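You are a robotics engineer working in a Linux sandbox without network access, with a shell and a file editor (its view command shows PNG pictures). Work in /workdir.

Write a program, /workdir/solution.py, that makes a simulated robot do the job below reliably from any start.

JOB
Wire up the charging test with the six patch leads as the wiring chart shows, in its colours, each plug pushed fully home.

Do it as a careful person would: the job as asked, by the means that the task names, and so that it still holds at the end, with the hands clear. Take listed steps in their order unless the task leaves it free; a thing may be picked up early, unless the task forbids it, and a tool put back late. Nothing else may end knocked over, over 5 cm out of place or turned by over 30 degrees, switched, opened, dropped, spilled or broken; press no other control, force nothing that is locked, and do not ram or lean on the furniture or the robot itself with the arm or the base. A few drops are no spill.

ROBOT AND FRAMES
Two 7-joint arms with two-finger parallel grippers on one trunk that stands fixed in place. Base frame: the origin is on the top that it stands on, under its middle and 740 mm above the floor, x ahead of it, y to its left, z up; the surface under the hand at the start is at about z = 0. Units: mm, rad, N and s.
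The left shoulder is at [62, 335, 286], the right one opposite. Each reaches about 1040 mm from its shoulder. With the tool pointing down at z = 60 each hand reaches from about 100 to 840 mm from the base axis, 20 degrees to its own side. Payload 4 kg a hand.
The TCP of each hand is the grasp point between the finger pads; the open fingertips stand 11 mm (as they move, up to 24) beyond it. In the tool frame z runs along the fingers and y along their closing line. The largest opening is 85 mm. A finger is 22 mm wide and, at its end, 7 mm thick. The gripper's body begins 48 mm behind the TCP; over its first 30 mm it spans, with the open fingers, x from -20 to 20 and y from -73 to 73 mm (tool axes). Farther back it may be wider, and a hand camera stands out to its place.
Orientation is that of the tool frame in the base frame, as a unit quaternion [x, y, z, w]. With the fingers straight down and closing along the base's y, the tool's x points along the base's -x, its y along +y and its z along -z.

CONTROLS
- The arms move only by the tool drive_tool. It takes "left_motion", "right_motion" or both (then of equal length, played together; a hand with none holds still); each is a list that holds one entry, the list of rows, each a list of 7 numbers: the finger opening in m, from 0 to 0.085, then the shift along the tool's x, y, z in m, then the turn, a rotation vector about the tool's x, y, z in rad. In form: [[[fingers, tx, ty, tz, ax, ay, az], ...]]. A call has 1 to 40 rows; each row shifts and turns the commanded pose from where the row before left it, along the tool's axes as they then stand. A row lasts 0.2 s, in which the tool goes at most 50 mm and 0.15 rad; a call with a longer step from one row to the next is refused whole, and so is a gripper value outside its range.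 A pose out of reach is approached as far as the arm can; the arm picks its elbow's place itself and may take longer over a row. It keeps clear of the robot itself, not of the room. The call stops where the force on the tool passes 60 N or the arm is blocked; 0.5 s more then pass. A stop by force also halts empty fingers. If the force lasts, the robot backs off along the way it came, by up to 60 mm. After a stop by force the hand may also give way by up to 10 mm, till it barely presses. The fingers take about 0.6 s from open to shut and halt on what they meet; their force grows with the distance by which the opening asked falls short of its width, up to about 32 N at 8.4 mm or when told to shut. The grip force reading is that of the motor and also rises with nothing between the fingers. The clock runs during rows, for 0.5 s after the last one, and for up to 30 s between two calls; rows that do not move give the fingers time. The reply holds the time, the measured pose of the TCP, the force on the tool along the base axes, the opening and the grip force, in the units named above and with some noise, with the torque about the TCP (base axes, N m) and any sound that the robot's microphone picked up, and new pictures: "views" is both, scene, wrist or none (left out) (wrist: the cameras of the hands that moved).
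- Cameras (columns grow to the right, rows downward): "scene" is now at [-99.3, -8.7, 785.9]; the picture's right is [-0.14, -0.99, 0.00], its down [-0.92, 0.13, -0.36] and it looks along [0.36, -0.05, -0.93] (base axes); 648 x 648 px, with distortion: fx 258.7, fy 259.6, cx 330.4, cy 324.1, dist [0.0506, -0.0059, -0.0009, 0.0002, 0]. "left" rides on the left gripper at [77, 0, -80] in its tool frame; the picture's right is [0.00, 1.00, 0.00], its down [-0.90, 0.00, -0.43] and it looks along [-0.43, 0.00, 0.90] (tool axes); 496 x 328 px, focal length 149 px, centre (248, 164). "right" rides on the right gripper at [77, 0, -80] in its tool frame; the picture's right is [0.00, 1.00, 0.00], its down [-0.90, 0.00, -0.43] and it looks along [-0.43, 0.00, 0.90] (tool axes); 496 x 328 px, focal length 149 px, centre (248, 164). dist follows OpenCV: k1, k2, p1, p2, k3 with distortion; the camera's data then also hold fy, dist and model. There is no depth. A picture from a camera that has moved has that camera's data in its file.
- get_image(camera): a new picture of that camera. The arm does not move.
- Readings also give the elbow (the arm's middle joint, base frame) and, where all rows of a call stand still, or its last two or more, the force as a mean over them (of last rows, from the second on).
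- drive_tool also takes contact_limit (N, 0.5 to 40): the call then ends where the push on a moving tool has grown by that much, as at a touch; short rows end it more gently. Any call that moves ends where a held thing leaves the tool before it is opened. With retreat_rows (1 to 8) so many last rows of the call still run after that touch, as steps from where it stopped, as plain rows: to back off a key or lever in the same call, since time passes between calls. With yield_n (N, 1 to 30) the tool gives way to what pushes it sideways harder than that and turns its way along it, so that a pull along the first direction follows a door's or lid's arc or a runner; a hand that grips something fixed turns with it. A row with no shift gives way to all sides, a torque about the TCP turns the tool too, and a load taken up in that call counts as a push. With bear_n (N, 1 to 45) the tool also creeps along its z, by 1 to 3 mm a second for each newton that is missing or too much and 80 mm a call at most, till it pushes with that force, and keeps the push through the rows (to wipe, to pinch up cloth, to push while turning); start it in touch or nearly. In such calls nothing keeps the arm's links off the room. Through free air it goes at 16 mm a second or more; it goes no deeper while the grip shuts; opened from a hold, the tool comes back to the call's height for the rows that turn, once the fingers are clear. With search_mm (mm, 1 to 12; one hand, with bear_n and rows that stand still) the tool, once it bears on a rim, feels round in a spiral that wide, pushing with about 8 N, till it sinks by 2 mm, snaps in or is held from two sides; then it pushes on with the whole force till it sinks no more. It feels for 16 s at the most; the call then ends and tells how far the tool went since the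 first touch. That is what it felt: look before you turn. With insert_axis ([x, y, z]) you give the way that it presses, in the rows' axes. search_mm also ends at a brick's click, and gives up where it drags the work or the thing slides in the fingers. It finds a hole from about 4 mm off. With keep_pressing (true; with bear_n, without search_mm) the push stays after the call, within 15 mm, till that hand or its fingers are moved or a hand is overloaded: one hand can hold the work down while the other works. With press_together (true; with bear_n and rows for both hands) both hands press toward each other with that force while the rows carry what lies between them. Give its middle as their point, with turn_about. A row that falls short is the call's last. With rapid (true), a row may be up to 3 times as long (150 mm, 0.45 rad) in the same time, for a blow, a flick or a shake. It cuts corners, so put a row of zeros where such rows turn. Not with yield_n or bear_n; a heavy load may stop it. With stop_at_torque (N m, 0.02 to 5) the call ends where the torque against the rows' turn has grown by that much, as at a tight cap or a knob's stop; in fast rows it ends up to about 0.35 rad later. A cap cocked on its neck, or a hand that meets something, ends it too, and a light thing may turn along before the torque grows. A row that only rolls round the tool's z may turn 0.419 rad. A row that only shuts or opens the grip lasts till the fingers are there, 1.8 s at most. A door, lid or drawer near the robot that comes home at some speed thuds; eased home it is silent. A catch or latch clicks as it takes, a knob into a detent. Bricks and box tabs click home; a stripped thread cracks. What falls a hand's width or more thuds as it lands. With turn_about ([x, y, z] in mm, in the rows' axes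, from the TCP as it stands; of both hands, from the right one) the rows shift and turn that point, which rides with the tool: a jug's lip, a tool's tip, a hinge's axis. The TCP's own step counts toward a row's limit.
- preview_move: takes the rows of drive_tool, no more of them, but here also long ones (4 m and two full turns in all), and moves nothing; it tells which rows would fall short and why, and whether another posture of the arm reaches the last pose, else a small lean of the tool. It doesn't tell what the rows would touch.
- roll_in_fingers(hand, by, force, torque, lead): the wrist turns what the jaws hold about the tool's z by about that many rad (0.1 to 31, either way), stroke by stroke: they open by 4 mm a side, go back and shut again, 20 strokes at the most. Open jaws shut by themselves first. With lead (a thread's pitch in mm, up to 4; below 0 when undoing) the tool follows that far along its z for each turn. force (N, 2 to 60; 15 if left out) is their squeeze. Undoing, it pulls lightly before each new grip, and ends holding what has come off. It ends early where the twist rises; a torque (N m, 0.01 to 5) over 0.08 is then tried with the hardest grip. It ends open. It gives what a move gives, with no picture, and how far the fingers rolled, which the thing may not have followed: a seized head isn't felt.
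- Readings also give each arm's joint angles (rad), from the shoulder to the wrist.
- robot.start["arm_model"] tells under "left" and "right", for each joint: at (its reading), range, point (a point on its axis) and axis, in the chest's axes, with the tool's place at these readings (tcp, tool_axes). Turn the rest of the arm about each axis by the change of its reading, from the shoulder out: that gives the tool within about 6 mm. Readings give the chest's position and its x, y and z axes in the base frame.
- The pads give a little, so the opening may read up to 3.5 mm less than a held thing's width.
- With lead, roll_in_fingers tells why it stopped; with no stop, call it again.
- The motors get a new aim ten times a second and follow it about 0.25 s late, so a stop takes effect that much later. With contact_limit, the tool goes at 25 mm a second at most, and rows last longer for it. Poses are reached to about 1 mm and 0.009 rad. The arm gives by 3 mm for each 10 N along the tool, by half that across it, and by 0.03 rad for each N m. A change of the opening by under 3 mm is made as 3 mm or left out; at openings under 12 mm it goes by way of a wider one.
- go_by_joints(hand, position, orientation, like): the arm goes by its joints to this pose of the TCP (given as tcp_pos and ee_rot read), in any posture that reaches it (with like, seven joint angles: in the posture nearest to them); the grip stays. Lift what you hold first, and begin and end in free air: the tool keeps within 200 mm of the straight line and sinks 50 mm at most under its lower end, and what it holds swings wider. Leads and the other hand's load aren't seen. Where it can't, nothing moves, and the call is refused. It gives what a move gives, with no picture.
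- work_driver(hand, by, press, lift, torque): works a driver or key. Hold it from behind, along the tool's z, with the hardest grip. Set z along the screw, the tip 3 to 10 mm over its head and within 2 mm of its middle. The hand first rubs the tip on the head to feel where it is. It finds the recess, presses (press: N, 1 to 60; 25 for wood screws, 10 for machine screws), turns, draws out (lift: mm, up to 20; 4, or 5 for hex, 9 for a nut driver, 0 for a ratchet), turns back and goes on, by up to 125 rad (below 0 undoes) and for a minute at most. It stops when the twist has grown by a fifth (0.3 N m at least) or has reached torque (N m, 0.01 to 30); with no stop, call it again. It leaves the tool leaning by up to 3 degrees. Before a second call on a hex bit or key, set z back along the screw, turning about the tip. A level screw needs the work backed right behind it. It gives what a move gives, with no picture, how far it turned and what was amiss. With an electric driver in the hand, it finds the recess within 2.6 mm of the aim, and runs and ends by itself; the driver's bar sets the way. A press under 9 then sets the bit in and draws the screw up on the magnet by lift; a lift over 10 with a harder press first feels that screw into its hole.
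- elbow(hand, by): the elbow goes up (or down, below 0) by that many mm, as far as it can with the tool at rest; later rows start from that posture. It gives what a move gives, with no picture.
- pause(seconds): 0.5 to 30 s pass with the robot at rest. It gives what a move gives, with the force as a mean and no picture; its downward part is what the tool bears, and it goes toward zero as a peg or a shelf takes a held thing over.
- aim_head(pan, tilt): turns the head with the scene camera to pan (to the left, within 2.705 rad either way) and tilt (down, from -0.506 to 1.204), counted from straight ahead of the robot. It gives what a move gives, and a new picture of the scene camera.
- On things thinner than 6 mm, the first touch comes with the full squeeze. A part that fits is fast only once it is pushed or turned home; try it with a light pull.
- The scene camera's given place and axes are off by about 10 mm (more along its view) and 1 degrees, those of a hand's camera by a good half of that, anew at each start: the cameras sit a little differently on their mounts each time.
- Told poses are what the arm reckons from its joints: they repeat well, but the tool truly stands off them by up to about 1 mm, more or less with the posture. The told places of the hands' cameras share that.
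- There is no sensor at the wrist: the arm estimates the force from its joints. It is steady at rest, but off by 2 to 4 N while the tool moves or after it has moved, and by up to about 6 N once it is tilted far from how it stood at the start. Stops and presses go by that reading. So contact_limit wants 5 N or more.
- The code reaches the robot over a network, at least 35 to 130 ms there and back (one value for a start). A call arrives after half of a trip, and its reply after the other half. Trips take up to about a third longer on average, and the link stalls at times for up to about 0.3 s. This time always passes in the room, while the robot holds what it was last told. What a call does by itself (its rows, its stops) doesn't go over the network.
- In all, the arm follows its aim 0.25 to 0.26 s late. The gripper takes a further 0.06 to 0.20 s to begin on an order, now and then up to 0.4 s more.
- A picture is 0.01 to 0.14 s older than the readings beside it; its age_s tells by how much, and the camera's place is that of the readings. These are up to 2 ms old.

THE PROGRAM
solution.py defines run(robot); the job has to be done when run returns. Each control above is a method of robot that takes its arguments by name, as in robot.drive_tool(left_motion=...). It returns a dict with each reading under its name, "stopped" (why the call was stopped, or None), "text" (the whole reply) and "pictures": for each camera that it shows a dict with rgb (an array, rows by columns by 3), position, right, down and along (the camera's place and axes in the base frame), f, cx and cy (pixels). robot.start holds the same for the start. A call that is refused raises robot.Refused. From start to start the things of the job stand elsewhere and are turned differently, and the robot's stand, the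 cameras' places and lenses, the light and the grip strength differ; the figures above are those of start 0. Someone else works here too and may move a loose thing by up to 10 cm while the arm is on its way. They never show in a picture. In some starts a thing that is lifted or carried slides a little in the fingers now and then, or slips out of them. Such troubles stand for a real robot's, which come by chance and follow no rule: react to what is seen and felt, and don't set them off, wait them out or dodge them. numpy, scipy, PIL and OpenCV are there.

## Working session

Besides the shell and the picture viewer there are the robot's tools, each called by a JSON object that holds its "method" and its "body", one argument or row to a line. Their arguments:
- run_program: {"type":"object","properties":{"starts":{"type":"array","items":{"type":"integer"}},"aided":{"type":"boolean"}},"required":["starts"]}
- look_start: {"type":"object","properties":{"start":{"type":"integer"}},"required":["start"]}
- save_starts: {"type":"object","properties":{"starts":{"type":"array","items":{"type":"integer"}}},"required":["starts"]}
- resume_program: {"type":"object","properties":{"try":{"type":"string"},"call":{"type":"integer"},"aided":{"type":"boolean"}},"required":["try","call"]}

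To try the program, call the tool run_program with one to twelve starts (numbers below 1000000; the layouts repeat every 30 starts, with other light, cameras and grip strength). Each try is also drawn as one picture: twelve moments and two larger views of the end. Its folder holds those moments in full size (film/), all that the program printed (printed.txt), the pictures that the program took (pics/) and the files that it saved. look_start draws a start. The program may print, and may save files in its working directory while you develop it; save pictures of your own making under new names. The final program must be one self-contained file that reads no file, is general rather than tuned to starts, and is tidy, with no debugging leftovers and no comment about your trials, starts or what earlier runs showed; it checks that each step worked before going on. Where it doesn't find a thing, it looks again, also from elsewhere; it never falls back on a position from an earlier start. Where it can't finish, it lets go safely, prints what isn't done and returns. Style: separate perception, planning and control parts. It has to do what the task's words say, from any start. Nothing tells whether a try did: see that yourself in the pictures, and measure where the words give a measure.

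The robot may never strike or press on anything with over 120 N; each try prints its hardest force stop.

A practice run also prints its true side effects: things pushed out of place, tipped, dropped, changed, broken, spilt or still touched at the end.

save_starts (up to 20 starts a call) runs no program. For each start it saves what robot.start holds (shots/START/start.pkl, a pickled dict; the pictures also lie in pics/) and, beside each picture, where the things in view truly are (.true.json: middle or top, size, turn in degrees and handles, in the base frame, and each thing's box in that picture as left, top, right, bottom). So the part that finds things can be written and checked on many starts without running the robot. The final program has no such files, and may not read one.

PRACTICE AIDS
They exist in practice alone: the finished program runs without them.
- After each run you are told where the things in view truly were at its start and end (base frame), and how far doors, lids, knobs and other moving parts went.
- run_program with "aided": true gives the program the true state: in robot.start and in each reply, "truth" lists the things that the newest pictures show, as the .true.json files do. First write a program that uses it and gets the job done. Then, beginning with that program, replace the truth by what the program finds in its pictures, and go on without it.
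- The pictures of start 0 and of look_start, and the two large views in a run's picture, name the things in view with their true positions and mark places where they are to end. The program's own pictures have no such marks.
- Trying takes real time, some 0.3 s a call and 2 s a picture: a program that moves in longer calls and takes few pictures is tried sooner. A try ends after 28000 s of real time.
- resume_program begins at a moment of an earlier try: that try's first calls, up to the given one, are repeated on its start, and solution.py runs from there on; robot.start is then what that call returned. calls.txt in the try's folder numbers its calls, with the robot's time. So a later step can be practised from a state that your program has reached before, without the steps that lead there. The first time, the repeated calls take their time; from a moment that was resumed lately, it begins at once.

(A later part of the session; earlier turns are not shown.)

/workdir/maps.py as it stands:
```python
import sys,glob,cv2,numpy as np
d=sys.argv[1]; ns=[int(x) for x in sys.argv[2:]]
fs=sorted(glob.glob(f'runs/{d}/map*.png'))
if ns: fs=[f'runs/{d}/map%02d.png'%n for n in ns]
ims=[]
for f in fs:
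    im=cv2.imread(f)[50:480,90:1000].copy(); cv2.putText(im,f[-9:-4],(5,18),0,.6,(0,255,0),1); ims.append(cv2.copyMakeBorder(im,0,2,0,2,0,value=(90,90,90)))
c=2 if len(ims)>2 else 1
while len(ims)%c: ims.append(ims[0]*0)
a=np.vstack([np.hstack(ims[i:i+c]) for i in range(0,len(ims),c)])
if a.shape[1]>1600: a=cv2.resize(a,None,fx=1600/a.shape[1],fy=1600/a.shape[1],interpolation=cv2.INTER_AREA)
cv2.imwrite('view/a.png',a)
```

```bash
cd /workdir && grep -v -e probe -e '   face' runs/018_start0/notes.txt | cut -c1-200
```

```text
[46 110] PLAN 1 0.4s 12 Lay 3.5 red(345,99,84) left/0/12/0 -> red(267,95,0) red(355,140,-38)
[53 125]    held 12.0 dz 0.5
[67 149] PLAN 2 0.8s 12 Lay 10.4 yellow(559,79,64) left/0/-36/35 -> yellow(284,150,0) yellow(372,195,-38)
[75 165]    held 12.0 dz 1.0
[91 195] PLAN 3 0.0s 12 Insert 3.6 yellow(286,145,-6) left/0/22/0 -> bank S+
[98 207]    held 12.0 dz 0.5
[108 226]    push 18 17.7 [-0.16 -1.22]  snap 11.6
[127 257] PLAN 4 0.1s 12 Lay 12.6 yellow~(500,100,157) left/1/12/0 -> yellow~(370,175,157) 
[134 269]    held 2.9 dz 0.6
[145 283] PLAN 5 0.0s 12 Insert 2.5 yellow(390,183,-124) left/0/22/0 -> voltmeter V
[152 301]    held 12.0 dz 0.3
[152 301] TROUBLE the left hand has no way to [ 330. -362.   90.]
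[176 340] PLAN 6 0.1s 12 Lay 6.3 yellow(390,181,-126) left/0/0/0 -> yellow(482,95,0) 
[183 358]    held 11.6 dz 0.6
[194 377] PLAN 7 0.1s 12 Lay 8.5 yellow(517,86,-70) left/0/36/0 -> yellow(402,75,0) 
[196 387] TROUBLE the yellow lead is no longer where it was
[201 392] PLAN 8 0.1s 12 Lay 8.9 yellow(510,127,-170) left/0/0/0 -> yellow(402,95,0) 
[208 404]    held 11.6 dz 0.6
[217 420] PLAN 9 0.1s 12 Lay 20.0 yellow~(440,63,110) left/1/24/35 -> yellow~(604,158,110) 
[225 445]    held 2.3 dz 0.0
[227 448]    STOP stopped in row 10 (left hand): the arm was blocked; the commanded pose is now the measured one
[227 448] TROUBLE the left hand did not get to [ 259. -387.   56.]: stopped in row 10 (left hand): the arm was blocked; the commanded pose is now the measured one
[238 468] PLAN 10 0.0s 12 Insert 0.0 yellow(491,82,4) left/0/22/0 -> voltmeter V
[240 471] TROUBLE the yellow lead is no longer where it was
[245 477] PLAN 11 0.1s 12 Lay 11.5 yellow(493,133,102) left/0/-12/0 -> yellow(422,95,0) 
[254 489] TROUBLE something lies in the way of the fingers at the yellow lead
[259 497] PLAN 12 0.1s 12 Lay 12.9 yellow(504,114,100) left/0/-12/0 -> yellow(422,95,0) 
[266 508]    held 11.6 dz 0.4
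[275 522] PLAN 13 0.1s 12 Insert 9.4 yellow(387,113,20) left/0/22/0 -> voltmeter V
[282 533] TROUBLE the left hand does not hold the yellow lead (opening 4.0 mm)
[288 544] PLAN 14 0.1s 12 Insert 4.4 yellow(396,157,54) left/0/22/0 -> voltmeter V
[297 558] TROUBLE something lies in the way of the fingers at the yellow lead
[304 570] PLAN 15 0.1s 12 Insert 13.2 yellow(398,160,54) left/0/22/0 -> voltmeter V
[313 583] TROUBLE something lies in the way of the fingers at the yellow lead
[320 594] PLAN 16 0.1s 12 Insert 11.9 yellow(395,165,60) left/0/22/0 -> voltmeter V
[329 607] TROUBLE something lies in the way of the fingers at the yellow lead
[336 618] PLAN 17 0.1s 12 Lay 19.1 yellow(399,167,62) left/0/12/0 -> yellow(502,95,0) 
[343 629]    held 12.0 dz 0.4
[354 644] PLAN 18 0.0s 12 Insert 0.1 yellow(546,86,-8) left/0/22/0 -> voltmeter V
[361 660]    held 12.0 dz 0.6
[371 678]    push 18 18.4 [ 0.27 -1.33]  snap 12.0
[378 688] PLAN 19 0.4s 12 Lay 8.6 blue(533,208,110) left/0/-12/0 -> blue(308,120,-25) blue(209,124,13)
[385 700]    held 12.0 dz 0.6
[401 731] PLAN 20 0.4s 12 Lay 10.4 blue(303,132,-50) left/1/0/0 -> blue(408,150,-25) blue(469,228,-63)
[408 743]    held 12.0 dz 0.3
[422 766] PLAN 21 0.4s 12 Insert 7.6 blue(410,151,-16) left/0/22/0 -> bank S-
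[429 782]    held 12.0 dz 0.5
[439 799]    push 18 13.42 [ 0.15 -0.66]  12.0
[440 804]    push 28 18.63 [-0.22 -3.8 ]  snap 12.0
[447 812] PLAN 22 0.0s 12 Insert 0.1 blue(338,78,42) left/0/22/0 -> voltmeter COM
[454 826]    held 12.0 dz 0.4
[464 845]    push 18 13.74 [0.05 0.  ]  11.6
[465 850]    push 28 18.88 [ 0.19 -0.6 ]  snap 11.6
[472 858] PLAN 23 0.0s 12 Insert 0.8 red(266,92,-10) left/0/22/0 -> ammeter COM
[479 869]    held 12.0 dz 0.6
[489 886]    push 18 18.42 [ 0.23 -2.73]  snap 12.0
[496 894] PLAN 24 0.0s 12 Insert 0.2 red(371,100,-60) left/0/22/0 -> bank +
[503 906]    held 12.0 dz 0.5
[513 924]    push 18 18.24 [ 0.18 -0.05]  snap 12.0
[518 929] PLAN 25 0.8s 12 Lay 3.7 red(33,160,-118) right/0/0/0 -> red(214,95,0) red(126,140,38)
[528 959]    held 12.0 dz 0.3
[542 983] PLAN 26 0.0s 12 Insert 1.8 red(215,95,8) right/0/22/0 -> ammeter A
[549 994]    held 12.0 dz 0.3
[559 1009]    push 18 12.71 [-0.07 -0.54]  12.0
[560 1013]    push 28 22.33 [-0.59 -1.7 ]  snap 12.0
[567 1021] PLAN 27 0.0s 12 Insert 0.7 red(114,147,84) left/0/22/0 -> switch OUT
[577 1049]    held 12.0 dz 0.4
[587 1066]    push 18 14.23 [0.01 0.05]  11.6
[588 1071]    push 28 22.63 [-0.64 -4.51]  snap 12.0
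[595 1079] PLAN 28 0.5s 12 Lay 4.3 red(98,261,-100) right/0/0/0 -> red(24,75,0) red(112,120,-38)
[605 1106]    held 12.0 dz 0.5
[619 1131] PLAN 29 0.0s 12 Insert 1.6 red(22,75,-20) right/0/22/0 -> charger +
[626 1146]    held 12.0 dz 0.3
[636 1162]    push 18 13.81 [ 0.03 -1.68]  12.0
[637 1168]    push 28 20.4 [ 0.28 -5.25]  snap 12.0
[644 1176] PLAN 30 0.0s 12 Insert 0.9 red(100,251,-142) right/0/22/0 -> switch IN
[651 1190]    held 11.6 dz 0.2
[661 1210]    push 18 18.03 [ 0.09 -1.03]  snap 11.6
[668 1218] PLAN 31 0.4s 12 Insert 6.2 black(243,247,56) left/0/22/0 -> bank -
[678 1245]    held 12.0 dz 0.3
[688 1264]    push 18 12.84 [0.04 0.08]  12.0
[689 1270]    push 28 20.69 [-0.59 -7.07]  snap 12.0
[696 1278] PLAN 32 0.2s 12 Lay 6.2 black(217,285,64) right/0/-24/0 -> black(-0,150,0) 
[706 1307]    held 12.0 dz 0.1
[717 1325] PLAN 33 0.0s 12 Insert 0.2 black(-0,149,58) right/0/22/0 -> charger -
[724 1337]    held 12.0 dz 0.3
[734 1355]    push 18 17.99 [ 0.04 -0.93]  snap 12.0
[736 1358] END 12
```

View /workdir/runs/018_start0/film.png

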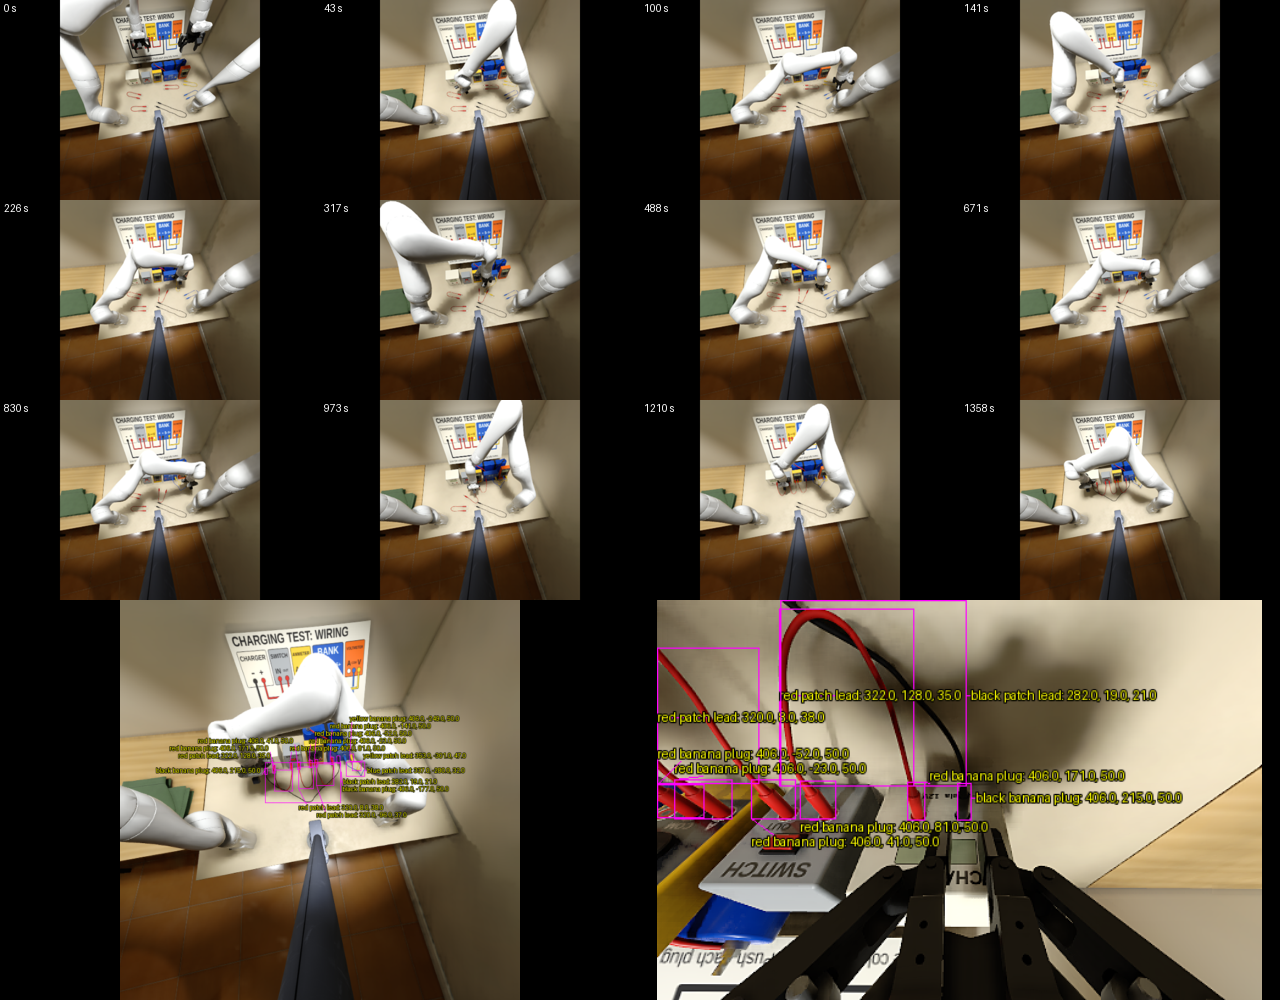

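```bash
cd /workdir && python3 maps.py 018_start0 1 2 3 4 5 6 7 8 9 10; for s in 3 17 26; do echo == $s; grep -v -e probe -e '   face' -e '   held' runs/018_start$s/notes.txt | cut -c1-150; done
```

```text
== 3
[44 101] PLAN 1 0.7s 11 Lay 9.8 blue(587,137,86) left/0/-24/0 -> blue(408,150,0) blue(320,195,38)
[80 194] PLAN 2 0.7s 12 Lay 8.8 yellow(478,122,70) left/0/-12/0 -> yellow(384,95,0) yellow(472,140,-38)
[119 287] PLAN 3 0.0s 12 Insert 4.1 yellow(385,93,-8) left/0/22/0 -> bank S+
[139 333]    push 18 18.22 [-0.34 -1.77]  snap 11.9
[146 341] PLAN 4 0.0s 12 Insert 0.1 yellow(551,68,-40) left/0/22/0 -> voltmeter V
[163 378]    push 18 14.24 [0.16 0.3 ]  11.9
[164 383]    push 28 19.05 [ 0.44 -0.66]  snap 11.9
[171 393] PLAN 5 0.5s 12 Lay 4.2 red(303,108,124) left/0/0/0 -> red(267,95,25) red(366,99,-13)
[192 429] PLAN 6 0.5s 12 Lay 13.5 blue(409,150,4) left/0/0/0 -> blue(408,120,-25) blue(309,124,13)
[213 463] PLAN 7 0.6s 12 Lay 14.7 blue(411,120,-6) left/0/12/0 -> blue(288,75,25) blue(227,153,63)
[237 500] PLAN 8 0.5s 12 Lay 16.2 blue(290,77,40) left/0/24/0 -> blue(388,95,-25) blue(289,99,13)
[246 516] TROUBLE something lies in the way of the fingers at the blue lead
[251 524] PLAN 9 0.5s 12 Lay 19.3 blue(290,78,40) left/0/12/0 -> blue(388,95,-25) blue(289,99,13)
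[278 567] PLAN 10 0.0s 12 Insert 6.0 blue(388,95,-10) left/0/22/0 -> bank S-
[298 598]    push 18 17.84 [-0.05 -0.47]  snap 11.6
[306 607] PLAN 11 0.1s 12 Lay 7.4 blue(273,115,62) left/0/12/35 -> blue(393,75,0) 
[329 641] PLAN 12 0.0s 12 Insert 1.4 blue(372,64,20) left/0/22/0 -> voltmeter COM
[346 675]    push 18 18.04 [ 0.37 -1.58]  snap 11.6
[353 685] PLAN 13 0.4s 12 Lay 3.3 red(355,137,88) left/0/0/0 -> red(267,75,0) red(355,120,-38)
[374 720] PLAN 14 0.4s 12 Lay 4.8 red(269,74,22) left/0/12/0 -> red(267,75,0) red(355,120,-38)
[395 758] PLAN 15 0.4s 12 Lay 6.3 red(270,74,16) left/0/12/0 -> red(267,75,0) red(355,120,-38)
[416 795] PLAN 16 0.4s 12 Lay 7.8 red(270,74,16) left/0/12/0 -> red(267,75,0) red(355,120,-38)
[437 832] PLAN 17 0.7s 12 Lay 9.3 red(268,75,14) left/0/12/0 -> red(267,75,0) red(355,120,-38)
[458 870] PLAN 18 0.7s 12 Insert 9.9 red(269,74,12) left/0/22/0 -> bank +
[478 906]    push 18 8.81 [0.27 1.5 ]  11.6
[480 911]    push 18 12.94 [0.14 1.96]  11.6
[481 916]    push 28 17.74 [0.4  0.71]  snap 11.6
[486 922] PLAN 19 0.1s 12 Lay 7.8 red(496,100,-48) left/0/12/35 -> red(267,75,0) 
[497 939] TROUBLE the left hand does not hold the red lead (opening 5.9 mm)
[514 976] PLAN 20 0.0s 11 NONE
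[524 995] PLAN 21 0.0s 11 NONE
[524 995] TROUBLE there is no way to go on
[525 996] END 5
== 17
[48 116] PLAN 1 0.5s 12 Lay 6.3 yellow(463,65,92) left/1/-36/-35 -> yellow(464,75,-0) yellow(552,120,-38)
[70 157] PLAN 2 0.4s 12 Insert 3.9 yellow(464,67,-2) left/0/22/0 -> bank S+
[87 192]    push 18 18.37 [-0.28 -2.77]  snap 12.0
[94 200] PLAN 3 0.0s 12 Insert 1.1 yellow(549,53,-36) left/0/22/0 -> voltmeter V
[111 239]    push 18 12.8 [ 0.36 -1.  ]  12.0
[112 244]    push 28 18.39 [ 0.26 -2.75]  snap 11.6
[117 249] PLAN 4 0.6s 12 Lay 5.8 blue(604,181,78) left/0/-12/0 -> blue(408,120,25) blue(347,198,63)
[138 287] PLAN 5 0.5s 12 Lay 6.7 blue(407,119,24) left/0/0/0 -> blue(408,150,-25) blue(469,228,-63)
[153 313] TROUBLE the left hand did not get to [265. -92.  32.]: None
[163 326] PLAN 6 0.7s 12 Lay 10.3 blue(399,148,-20) left/0/24/35 -> blue(408,150,-25) blue(469,228,-63)
[185 362] PLAN 7 0.4s 12 Lay 9.7 blue(370,141,-24) left/0/0/0 -> blue(408,150,-25) blue(469,228,-63)
[200 387] TROUBLE the left hand did not get to [265. -92.  32.]: None
[210 400] PLAN 8 0.4s 12 Lay 12.5 blue(400,150,-28) left/0/-24/0 -> blue(408,150,-25) blue(469,228,-63)
[219 411] TROUBLE something lies in the way of the fingers at the blue lead
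[224 419] PLAN 9 0.6s 12 Lay 14.3 blue(421,159,-8) left/0/-24/0 -> blue(428,150,-0) blue(340,195,38)
[251 458] PLAN 10 0.5s 12 Insert 3.5 blue(429,151,4) left/0/22/0 -> bank S-
[268 486]    push 18 17.78 [-0.07 -2.04]  snap 12.0
[275 494] PLAN 11 0.1s 12 Insert 3.4 blue(339,134,42) left/0/22/0 -> voltmeter COM
[292 524]    push 18 17.64 [-0.05 -0.17]  snap 12.0
[299 532] PLAN 12 0.9s 12 Lay 10.3 black~(335,124,-63) left/1/0/0 -> black~(387,265,-63) 
[317 561] PLAN 13 0.4s 12 Lay 5.8 red(346,233,152) left/0/24/0 -> red(287,75,-0) red(375,120,-38)
[338 598] PLAN 14 0.4s 12 Insert 5.0 red(287,73,-4) left/0/22/0 -> ammeter COM
[355 637]    push 18 18.06 [-0.07 -2.1 ]  snap 12.0
[362 644] PLAN 15 0.0s 12 Insert 0.1 red(361,69,-42) left/0/22/0 -> bank +
[379 684]    push 18 13.78 [ 0.01 -0.5 ]  11.6
[380 689]    push 28 22.31 [-0.01 -5.01]  snap 11.6
[385 694] PLAN 16 0.8s 12 Lay 5.4 red(51,126,-96) right/0/-12/0 -> red(134,95,-0) red(46,140,38)
[410 746] PLAN 17 1.5s 12 Lay 17.9 red~(287,142,-125) right/0/0/0 -> red~(122,237,-125) 
[419 763]    STOP stopped in row 10 (right hand): the arm was blocked; the commanded pose is now the measured one
[419 763] TROUBLE the right hand did not get to [183. 195.  54.]: stopped in row 10 (right hand): the arm was blocked; the commanded pose is now the m
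[425 775]    STOP stopped in row 5 (right hand): the force on the tool passed its limit at 66 N (the readings are from after the stop); the commanded 
[425 775] TROUBLE the right hand did not get to [263.   9. 160.]: stopped in row 5 (right hand): the force on the tool passed its limit at 66 N (the r
[427 777]    STOP stopped in row 4 (right hand): the force on the tool passed its limit at 69 N (the readings are from after the stop); the commanded 
[427 777] TROUBLE the right hand did not get to [287.  50. 183.]: stopped in row 4 (right hand): the force on the tool passed its limit at 69 N (the r
[429 779]    STOP stopped in row 5 (right hand): the force on the tool passed its limit at 72 N (the readings are from after the stop); the commanded 
[429 779] TROUBLE the right hand did not get to [239.  33. 160.]: stopped in row 5 (right hand): the force on the tool passed its limit at 72 N (the r
[432 782]    STOP stopped in row 2 (right hand): the force on the tool passed its limit at 66 N (the readings are from after the stop); the commanded 
[432 782] TROUBLE the right hand did not get to [295.   1. 160.]: stopped in row 2 (right hand): the force on the tool passed its limit at 66 N (the r
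[434 783]    STOP stopped in row 4 (right hand): the force on the tool passed its limit at 70 N (the readings are from after the stop); the commanded 
[434 783] TROUBLE the right hand did not get to [185. 111. 160.]: stopped in row 4 (right hand): the force on the tool passed its limit at 70 N (the r
[436 785]    STOP stopped in row 4 (right hand): the force on the tool passed its limit at 70 N (the readings are from after the stop); the commanded 
[436 785] TROUBLE the right hand did not get to [185.  70. 143.]: stopped in row 4 (right hand): the force on the tool passed its limit at 70 N (the r
[438 786]    STOP stopped in row 3 (right hand): the force on the tool passed its limit at 82 N (the readings are from after the stop); the commanded 
[438 786] TROUBLE the right hand did not get to [185. 158. 183.]: stopped in row 3 (right hand): the force on the tool passed its limit at 82 N (the r
[440 787]    STOP stopped in row 4 (right hand): the force on the tool passed its limit at 72 N (the readings are from after the stop); the commanded 
[440 787] TROUBLE the right hand did not get to [153. 119. 160.]: stopped in row 4 (right hand): the force on the tool passed its limit at 72 N (the r
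[442 788]    STOP stopped in row 4 (right hand): the force on the tool passed its limit at 63 N (the readings are from after the stop); the commanded 
[442 788] TROUBLE the right hand did not get to [ 292. -128.  160.]: stopped in row 4 (right hand): the force on the tool passed its limit at 63 N (th
[444 790]    STOP stopped in row 3 (right hand): the force on the tool passed its limit at 72 N (the readings are from after the stop); the commanded 
[444 790] TROUBLE the right hand did not get to [301. -82. 183.]: stopped in row 3 (right hand): the force on the tool passed its limit at 72 N (the r
[446 791]    STOP stopped in row 4 (right hand): the force on the tool passed its limit at 70 N (the readings are from after the stop); the commanded 
[446 791] TROUBLE the right hand did not get to [ 262. -113.  160.]: stopped in row 4 (right hand): the force on the tool passed its limit at 70 N (th
[448 792]    STOP stopped in row 4 (right hand): the force on the tool passed its limit at 63 N (the readings are from after the stop); the commanded 
[448 792] TROUBLE the right hand did not get to [ 325. -126.  160.]: stopped in row 4 (right hand): the force on the tool passed its limit at 63 N (th
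[452 796] PLAN 18 0.4s 12 Insert 2.4 red(132,95,4) right/0/22/0 -> ammeter A
[473 831]    push 18 18.01 [-0.03 -1.24]  snap 12.0
[480 839] PLAN 19 0.1s 12 Lay 3.5 red(115,143,84) right/1/-24/0 -> red(154,95,-0) 
[496 865] PLAN 20 0.0s 12 Insert 0.1 red(152,92,40) right/0/22/0 -> switch OUT
[513 898]    push 18 14.64 [-0.43 -0.71]  12.0
[514 903]    push 28 22.61 [-0.38 -3.16]  snap 12.0
[519 908] PLAN 21 0.5s 12 Lay 5.1 red(-29,214,78) right/1/-24/0 -> red(4,95,25) red(103,99,-13)
[521 914] TROUBLE the red lead is no longer where it was
[526 920] PLAN 22 0.5s 12 Lay 5.2 red(-14,215,-98) right/0/-12/0 -> red(124,95,-0) red(36,140,38)
[547 954] PLAN 23 0.0s 12 Insert 1.8 red(123,93,6) right/0/22/0 -> switch IN
[567 984]    push 18 17.76 [-0.34 -1.01]  snap 12.0
[589 1028] PLAN 24 0.1s 11 Lay 4.0 red(17,159,90) right/1/-12/0 -> red(44,95,-0) 
[608 1070] PLAN 25 0.0s 12 Insert 0.1 red(34,85,42) right/0/22/0 -> charger +
[625 1103]    push 18 17.98 [ 0.5  -2.15]  snap 12.0
[630 1109] PLAN 26 0.1s 12 Insert 2.6 black(137,167,80) left/0/22/0 -> bank -
[650 1154]    push 18 14.59 [ 0.32 -1.12]  12.0
[651 1159]    push 28 20.35 [ 0.21 -3.19]  snap 12.0
[658 1167] PLAN 27 0.1s 12 Insert 4.0 black(152,241,78) right/0/22/0 -> charger -
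[664 1193] TROUBLE the black lead is no longer where it was
[672 1209] PLAN 28 0.1s 12 Lay 5.1 black(156,241,80) right/0/24/0 -> black(-0,75,-0) 
[675 1220] TROUBLE the black lead is no longer where it was
[683 1237] PLAN 29 0.1s 12 Lay 8.1 black(158,242,82) right/1/-24/0 -> black(-0,75,-0) 
[703 1269] PLAN 30 0.1s 12 Lay 7.9 black(-2,74,50) right/0/12/0 -> black(-20,95,25) 
[721 1298] PLAN 31 0.2s 12 Lay 10.3 black(-11,104,-120) right/0/-12/0 -> black(140,220,55) 
[723 1304] TROUBLE the black lead is no longer where it was
[728 1310] PLAN 32 0.0s 12 Insert 1.7 black(-20,99,60) right/0/22/0 -> charger -
[745 1342]    push 18 18.28 [-0.06 -0.12]  snap 12.0
[747 1345] END 12
== 26
[46 106] PLAN 1 0.9s 12 Lay 5.9 blue(507,205,122) left/1/12/0 -> blue(428,150,-0) blue(340,195,38)
[67 148] PLAN 2 0.5s 12 Lay 7.5 red(347,124,128) left/0/0/0 -> red(227,120,-0) red(315,165,-38)
[91 188] PLAN 3 1.6s 12 Lay 12.9 yellow~(643,48,-66) left/0/36/35 -> yellow~(547,163,-66) 
[110 226] PLAN 4 0.5s 12 Lay 5.9 yellow(494,186,114) left/0/0/0 -> yellow(444,75,-0) yellow(532,120,-38)
[131 261] PLAN 5 0.0s 12 Insert 1.8 yellow(443,71,-2) left/0/22/0 -> bank S+
[148 293]    push 18 18.1 [-0.31 -0.51]  snap 11.9
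[155 300] PLAN 6 0.0s 12 Insert 0.7 yellow(556,60,-40) left/0/22/0 -> voltmeter V
[172 335]    push 18 13.73 [-0.04 -0.24]  11.6
[173 340]    push 28 19.05 [-0.09 -1.22]  snap 11.6
[180 350] PLAN 7 0.4s 12 Lay 4.1 blue(429,150,0) left/0/12/0 -> blue(428,75,-0) blue(340,120,38)
[201 383] PLAN 8 0.0s 12 Insert 1.9 blue(428,73,-4) left/0/22/0 -> bank S-
[218 422]    push 18 17.94 [-0.11 -1.16]  snap 11.9
[225 430] PLAN 9 0.0s 12 Insert 0.2 blue(292,102,66) left/0/22/0 -> voltmeter COM
[242 462]    push 18 14.2 [-0.21 -0.44]  11.9
[243 467]    push 28 18.19 [-0.08 -1.44]  snap 11.9
[250 475] PLAN 10 1.0s 12 Lay 10.2 black~(290,152,-155) left/1/-24/0 -> black~(330,260,-155) 
[259 489] TROUBLE something lies in the way of the fingers at the black lead
[266 500] PLAN 11 0.9s 12 Lay 12.1 black~(281,137,38) left/0/-12/0 -> black~(332,278,38) 
[275 512] TROUBLE something lies in the way of the fingers at the black lead
[282 523] PLAN 12 0.9s 12 Lay 13.6 black~(302,182,21) left/0/0/0 -> black~(329,257,21) 
[302 551] PLAN 13 0.5s 12 Lay 10.5 red(265,177,12) left/0/-24/0 -> red(214,150,-0) red(126,195,38)
[312 566]    STOP stopped in row 2 (left hand): the held thing left the tool; the commanded pose is now the measured one
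[312 566] TROUBLE the left hand did not get to [268.  27. 245.]: stopped in row 2 (left hand): the held thing left the tool; the commanded pose is now
[331 606] PLAN 14 0.2s 12 Lay 10.2 black~(277,116,-21) left/0/0/0 -> black~(399,262,-21) 
[340 620] TROUBLE something lies in the way of the fingers at the black lead
[345 627] PLAN 15 0.4s 12 Lay 15.8 black~(258,123,-122) left/0/0/0 -> black~(380,268,-122) 
[375 679] PLAN 16 1.2s 12 Lay 5.0 red(76,267,-88) right/0/0/0 -> red(267,75,-0) red(355,120,-38)
[413 769] PLAN 17 0.7s 12 Lay 12.3 red(264,76,-28) right/0/12/0 -> red(247,75,-0) red(335,120,-38)
[434 806] PLAN 18 0.8s 12 Insert 8.2 red(246,75,-32) right/0/22/0 -> ammeter COM
[451 838]    push 18 17.96 [-0.62 -0.3 ]  snap 11.6
[458 846] PLAN 19 0.1s 12 Lay 4.6 red(239,275,-162) right/0/12/0 -> red(296,75,-0) 
[470 872]    STOP stopped in row 1 (right hand): the held thing left the tool; the commanded pose is now the measured one
[492 919] PLAN 20 0.1s 12 Lay 6.6 red(258,139,148) left/0/0/-35 -> red(356,95,-0) 
[505 950]    STOP stopped in row 17 (left hand): the held thing left the tool; the commanded pose is now the measured one
[505 950] TROUBLE the left hand did not get to [ 320. -141.   54.]: stopped in row 17 (left hand): the held thing left the tool; the commanded pose is
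[513 964] PLAN 21 0.0s 12 Insert 3.6 red(363,169,-162) left/0/22/0 -> bank +
[530 1000]    push 18 14.99 [ 0.05 -0.78]  11.6
[531 1004]    push 28 18.25 [-0.34 -3.47]  snap 11.6
[538 1012] PLAN 22 1.0s 12 Lay 3.6 red(37,124,-88) right/0/0/0 -> red(214,95,-0) red(126,140,38)
[562 1062] PLAN 23 0.0s 12 Insert 0.5 red(215,93,6) right/0/22/0 -> ammeter A
[579 1088]    push 18 12.51 [-0.37 -0.52]  11.9
[580 1092]    push 28 18.74 [-0.3  -2.62]  snap 11.9
[603 1140] PLAN 24 0.0s 12 Insert 1.3 red(429,93,-68) right/0/22/0 -> switch OUT
[605 1145] TROUBLE the red lead is no longer where it was
[610 1150] PLAN 25 0.1s 12 Lay 5.4 red(336,93,36) left/0/24/0 -> red(194,75,-0) 
[635 1192] PLAN 26 0.0s 12 Insert 0.3 red(114,146,86) left/0/22/0 -> switch OUT
[652 1221]    push 18 14.09 [-0.08 -1.04]  11.6
[653 1225]    push 28 18.88 [ 0.04 -2.41]  snap 11.6
[660 1232] PLAN 27 0.4s 12 Lay 4.2 red(197,128,-150) left/0/0/0 -> red(104,75,-0) red(16,120,38)
[667 1248] TROUBLE the left hand does not hold the red lead (opening 3.6 mm)
[675 1261] PLAN 28 0.5s 12 Lay 9.6 red(168,92,38) left/0/-12/-35 -> red(24,95,-0) red(112,140,-38)
[684 1282]    STOP stopped in row 11 (left hand): the force on the tool passed its limit at 79 N (the readings are from after the stop); the commanded
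[684 1282] TROUBLE the left hand did not get to [328.  43. 245.]: stopped in row 11 (left hand): the force on the tool passed its limit at 79 N (the r
[690 1289] PLAN 29 0.6s 12 Lay 8.2 red(417,196,-54) left/0/0/0 -> red(104,75,-0) red(16,120,38)
[723 1343] PLAN 30 0.5s 12 Insert 9.1 red(109,76,20) right/0/22/0 -> charger +
[777 1437]    push 18 11.6 [0.14 4.45]  11.9
[778 1441]    push 28 14.14 [-0.15  2.61]  11.9
[779 1441]    REFUSED drive_tool 42 is not a number from 0.5 to 40
[779 1441] END 8
```

View /workdir/view/a.png

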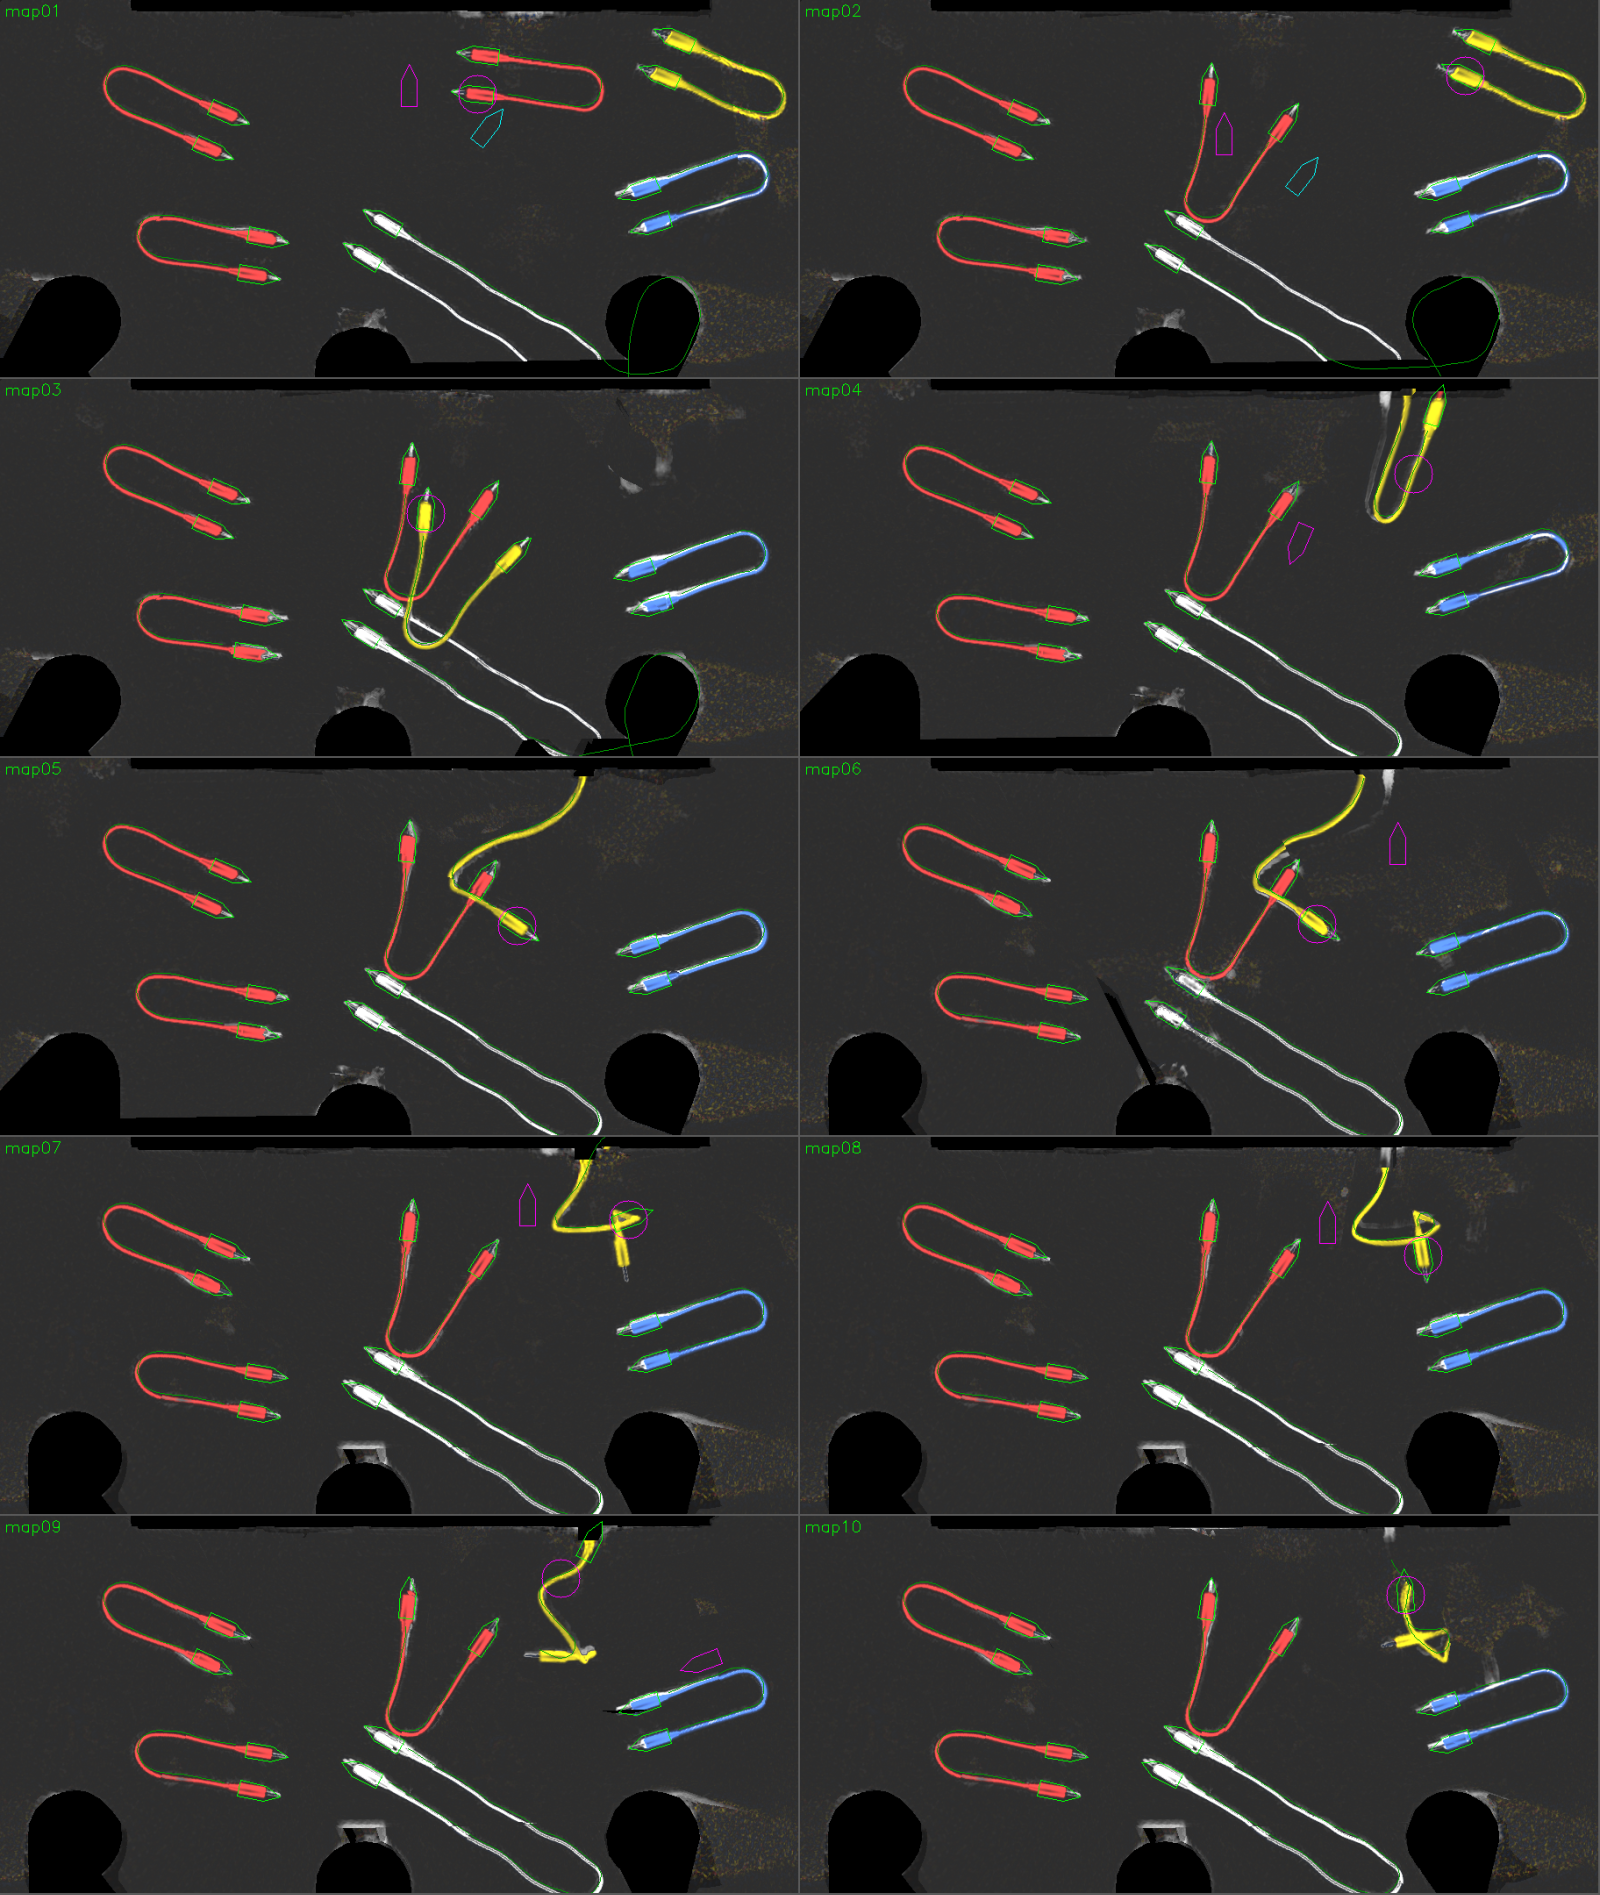

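```bash
cd /workdir && python3 maps.py 018_start3 1 2 3 4 5 6 7 8 10 11 12 13 14 18 19 21; python3 -c "
import cv2
a=cv2.imread('view/a.png'); print(a.shape)
h=a.shape[0]//8
rows=[a[i*h:(i+1)*h] for i in range(8)]
import numpy as np
t=[r[:, j*800:(j+1)*800][:330,150:780] for r in rows for j in range(2)]
for i,(x,n) in enumerate(zip(t,[1,2,3,4,5,6,7,8,10,11,12,13,14,18,19,21])):
    t[i]=cv2.resize(x,None,fx=.62,fy=.62,interpolation=cv2.INTER_AREA); cv2.putText(t[i],str(n),(5,18),0,.6,(0,255,0),1); t[i][-1]=90; t[i][:,-1]=90
cv2.imwrite('view/a.png',np.vstack([np.hstack(t[i:i+4]) for i in range(0,16,4)]))"
cat > maps.py <<'E'
import sys,glob,cv2,numpy as np
# usage: maps.py RUN n.. [RUN2 n..]   (n or lo-hi)
fs=[]
for a in sys.argv[1:]:
    if 'start' in a: d=a
    else:
        lo,hi=(map(int,a.split('-')) if '-' in a else (int(a),int(a)))
        fs+=[(d,n) for n in range(lo,hi+1)]
ims=[]
c=2 if len(fs)<=4 else 3
for d,n in fs:
    im=cv2.imread(f'runs/{d}/map%02d.png'%n)
    if im is None: continue
    im=im[55:420,110:1000]; im=cv2.resize(im,None,fx=1560/c/890,fy=1560/c/890,interpolation=cv2.INTER_AREA)
    cv2.putText(im,f'{d[9:]}:{n}',(5,16),0,.5,(0,255,0),1); im[-1]=90; im[:,-1]=90; ims.append(im)
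while len(ims)%c: ims.append(ims[0]*0)
cv2.imwrite('view/a.png',np.vstack([np.hstack(ims[i:i+c]) for i in range(0,len(ims),c)]))
E
```

```text
(2975, 1600, 3)
```

View /workdir/view/a.png

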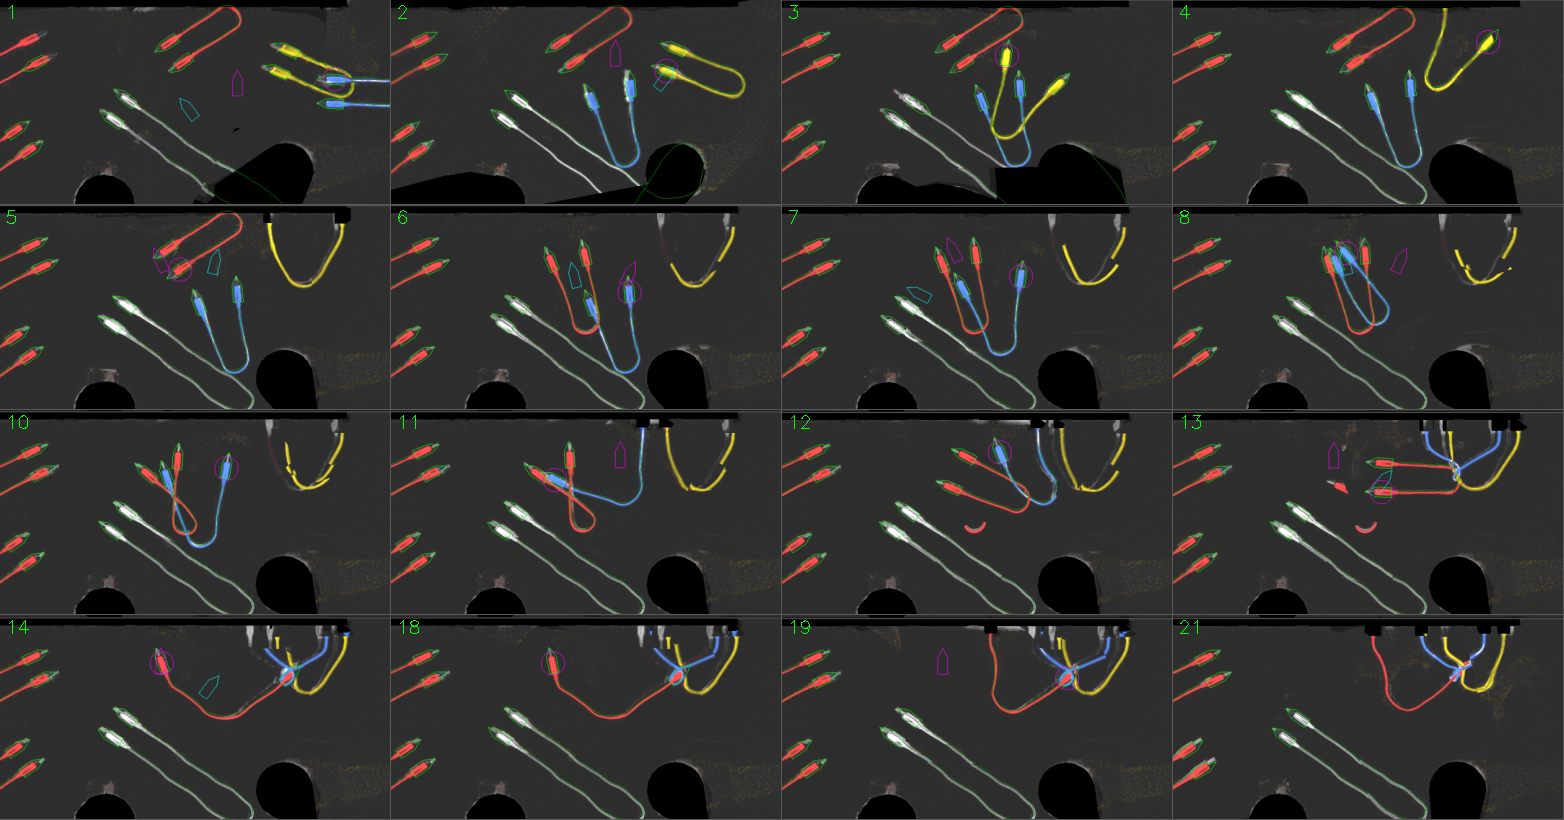

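```bash
cd /workdir && python3 maps.py 018_start17 1 4-8 10-19 21 27; cp view/a.png view/c.png; python3 maps.py 018_start26 1 3 4 10-22 24 27
```

```text
(no output)
```

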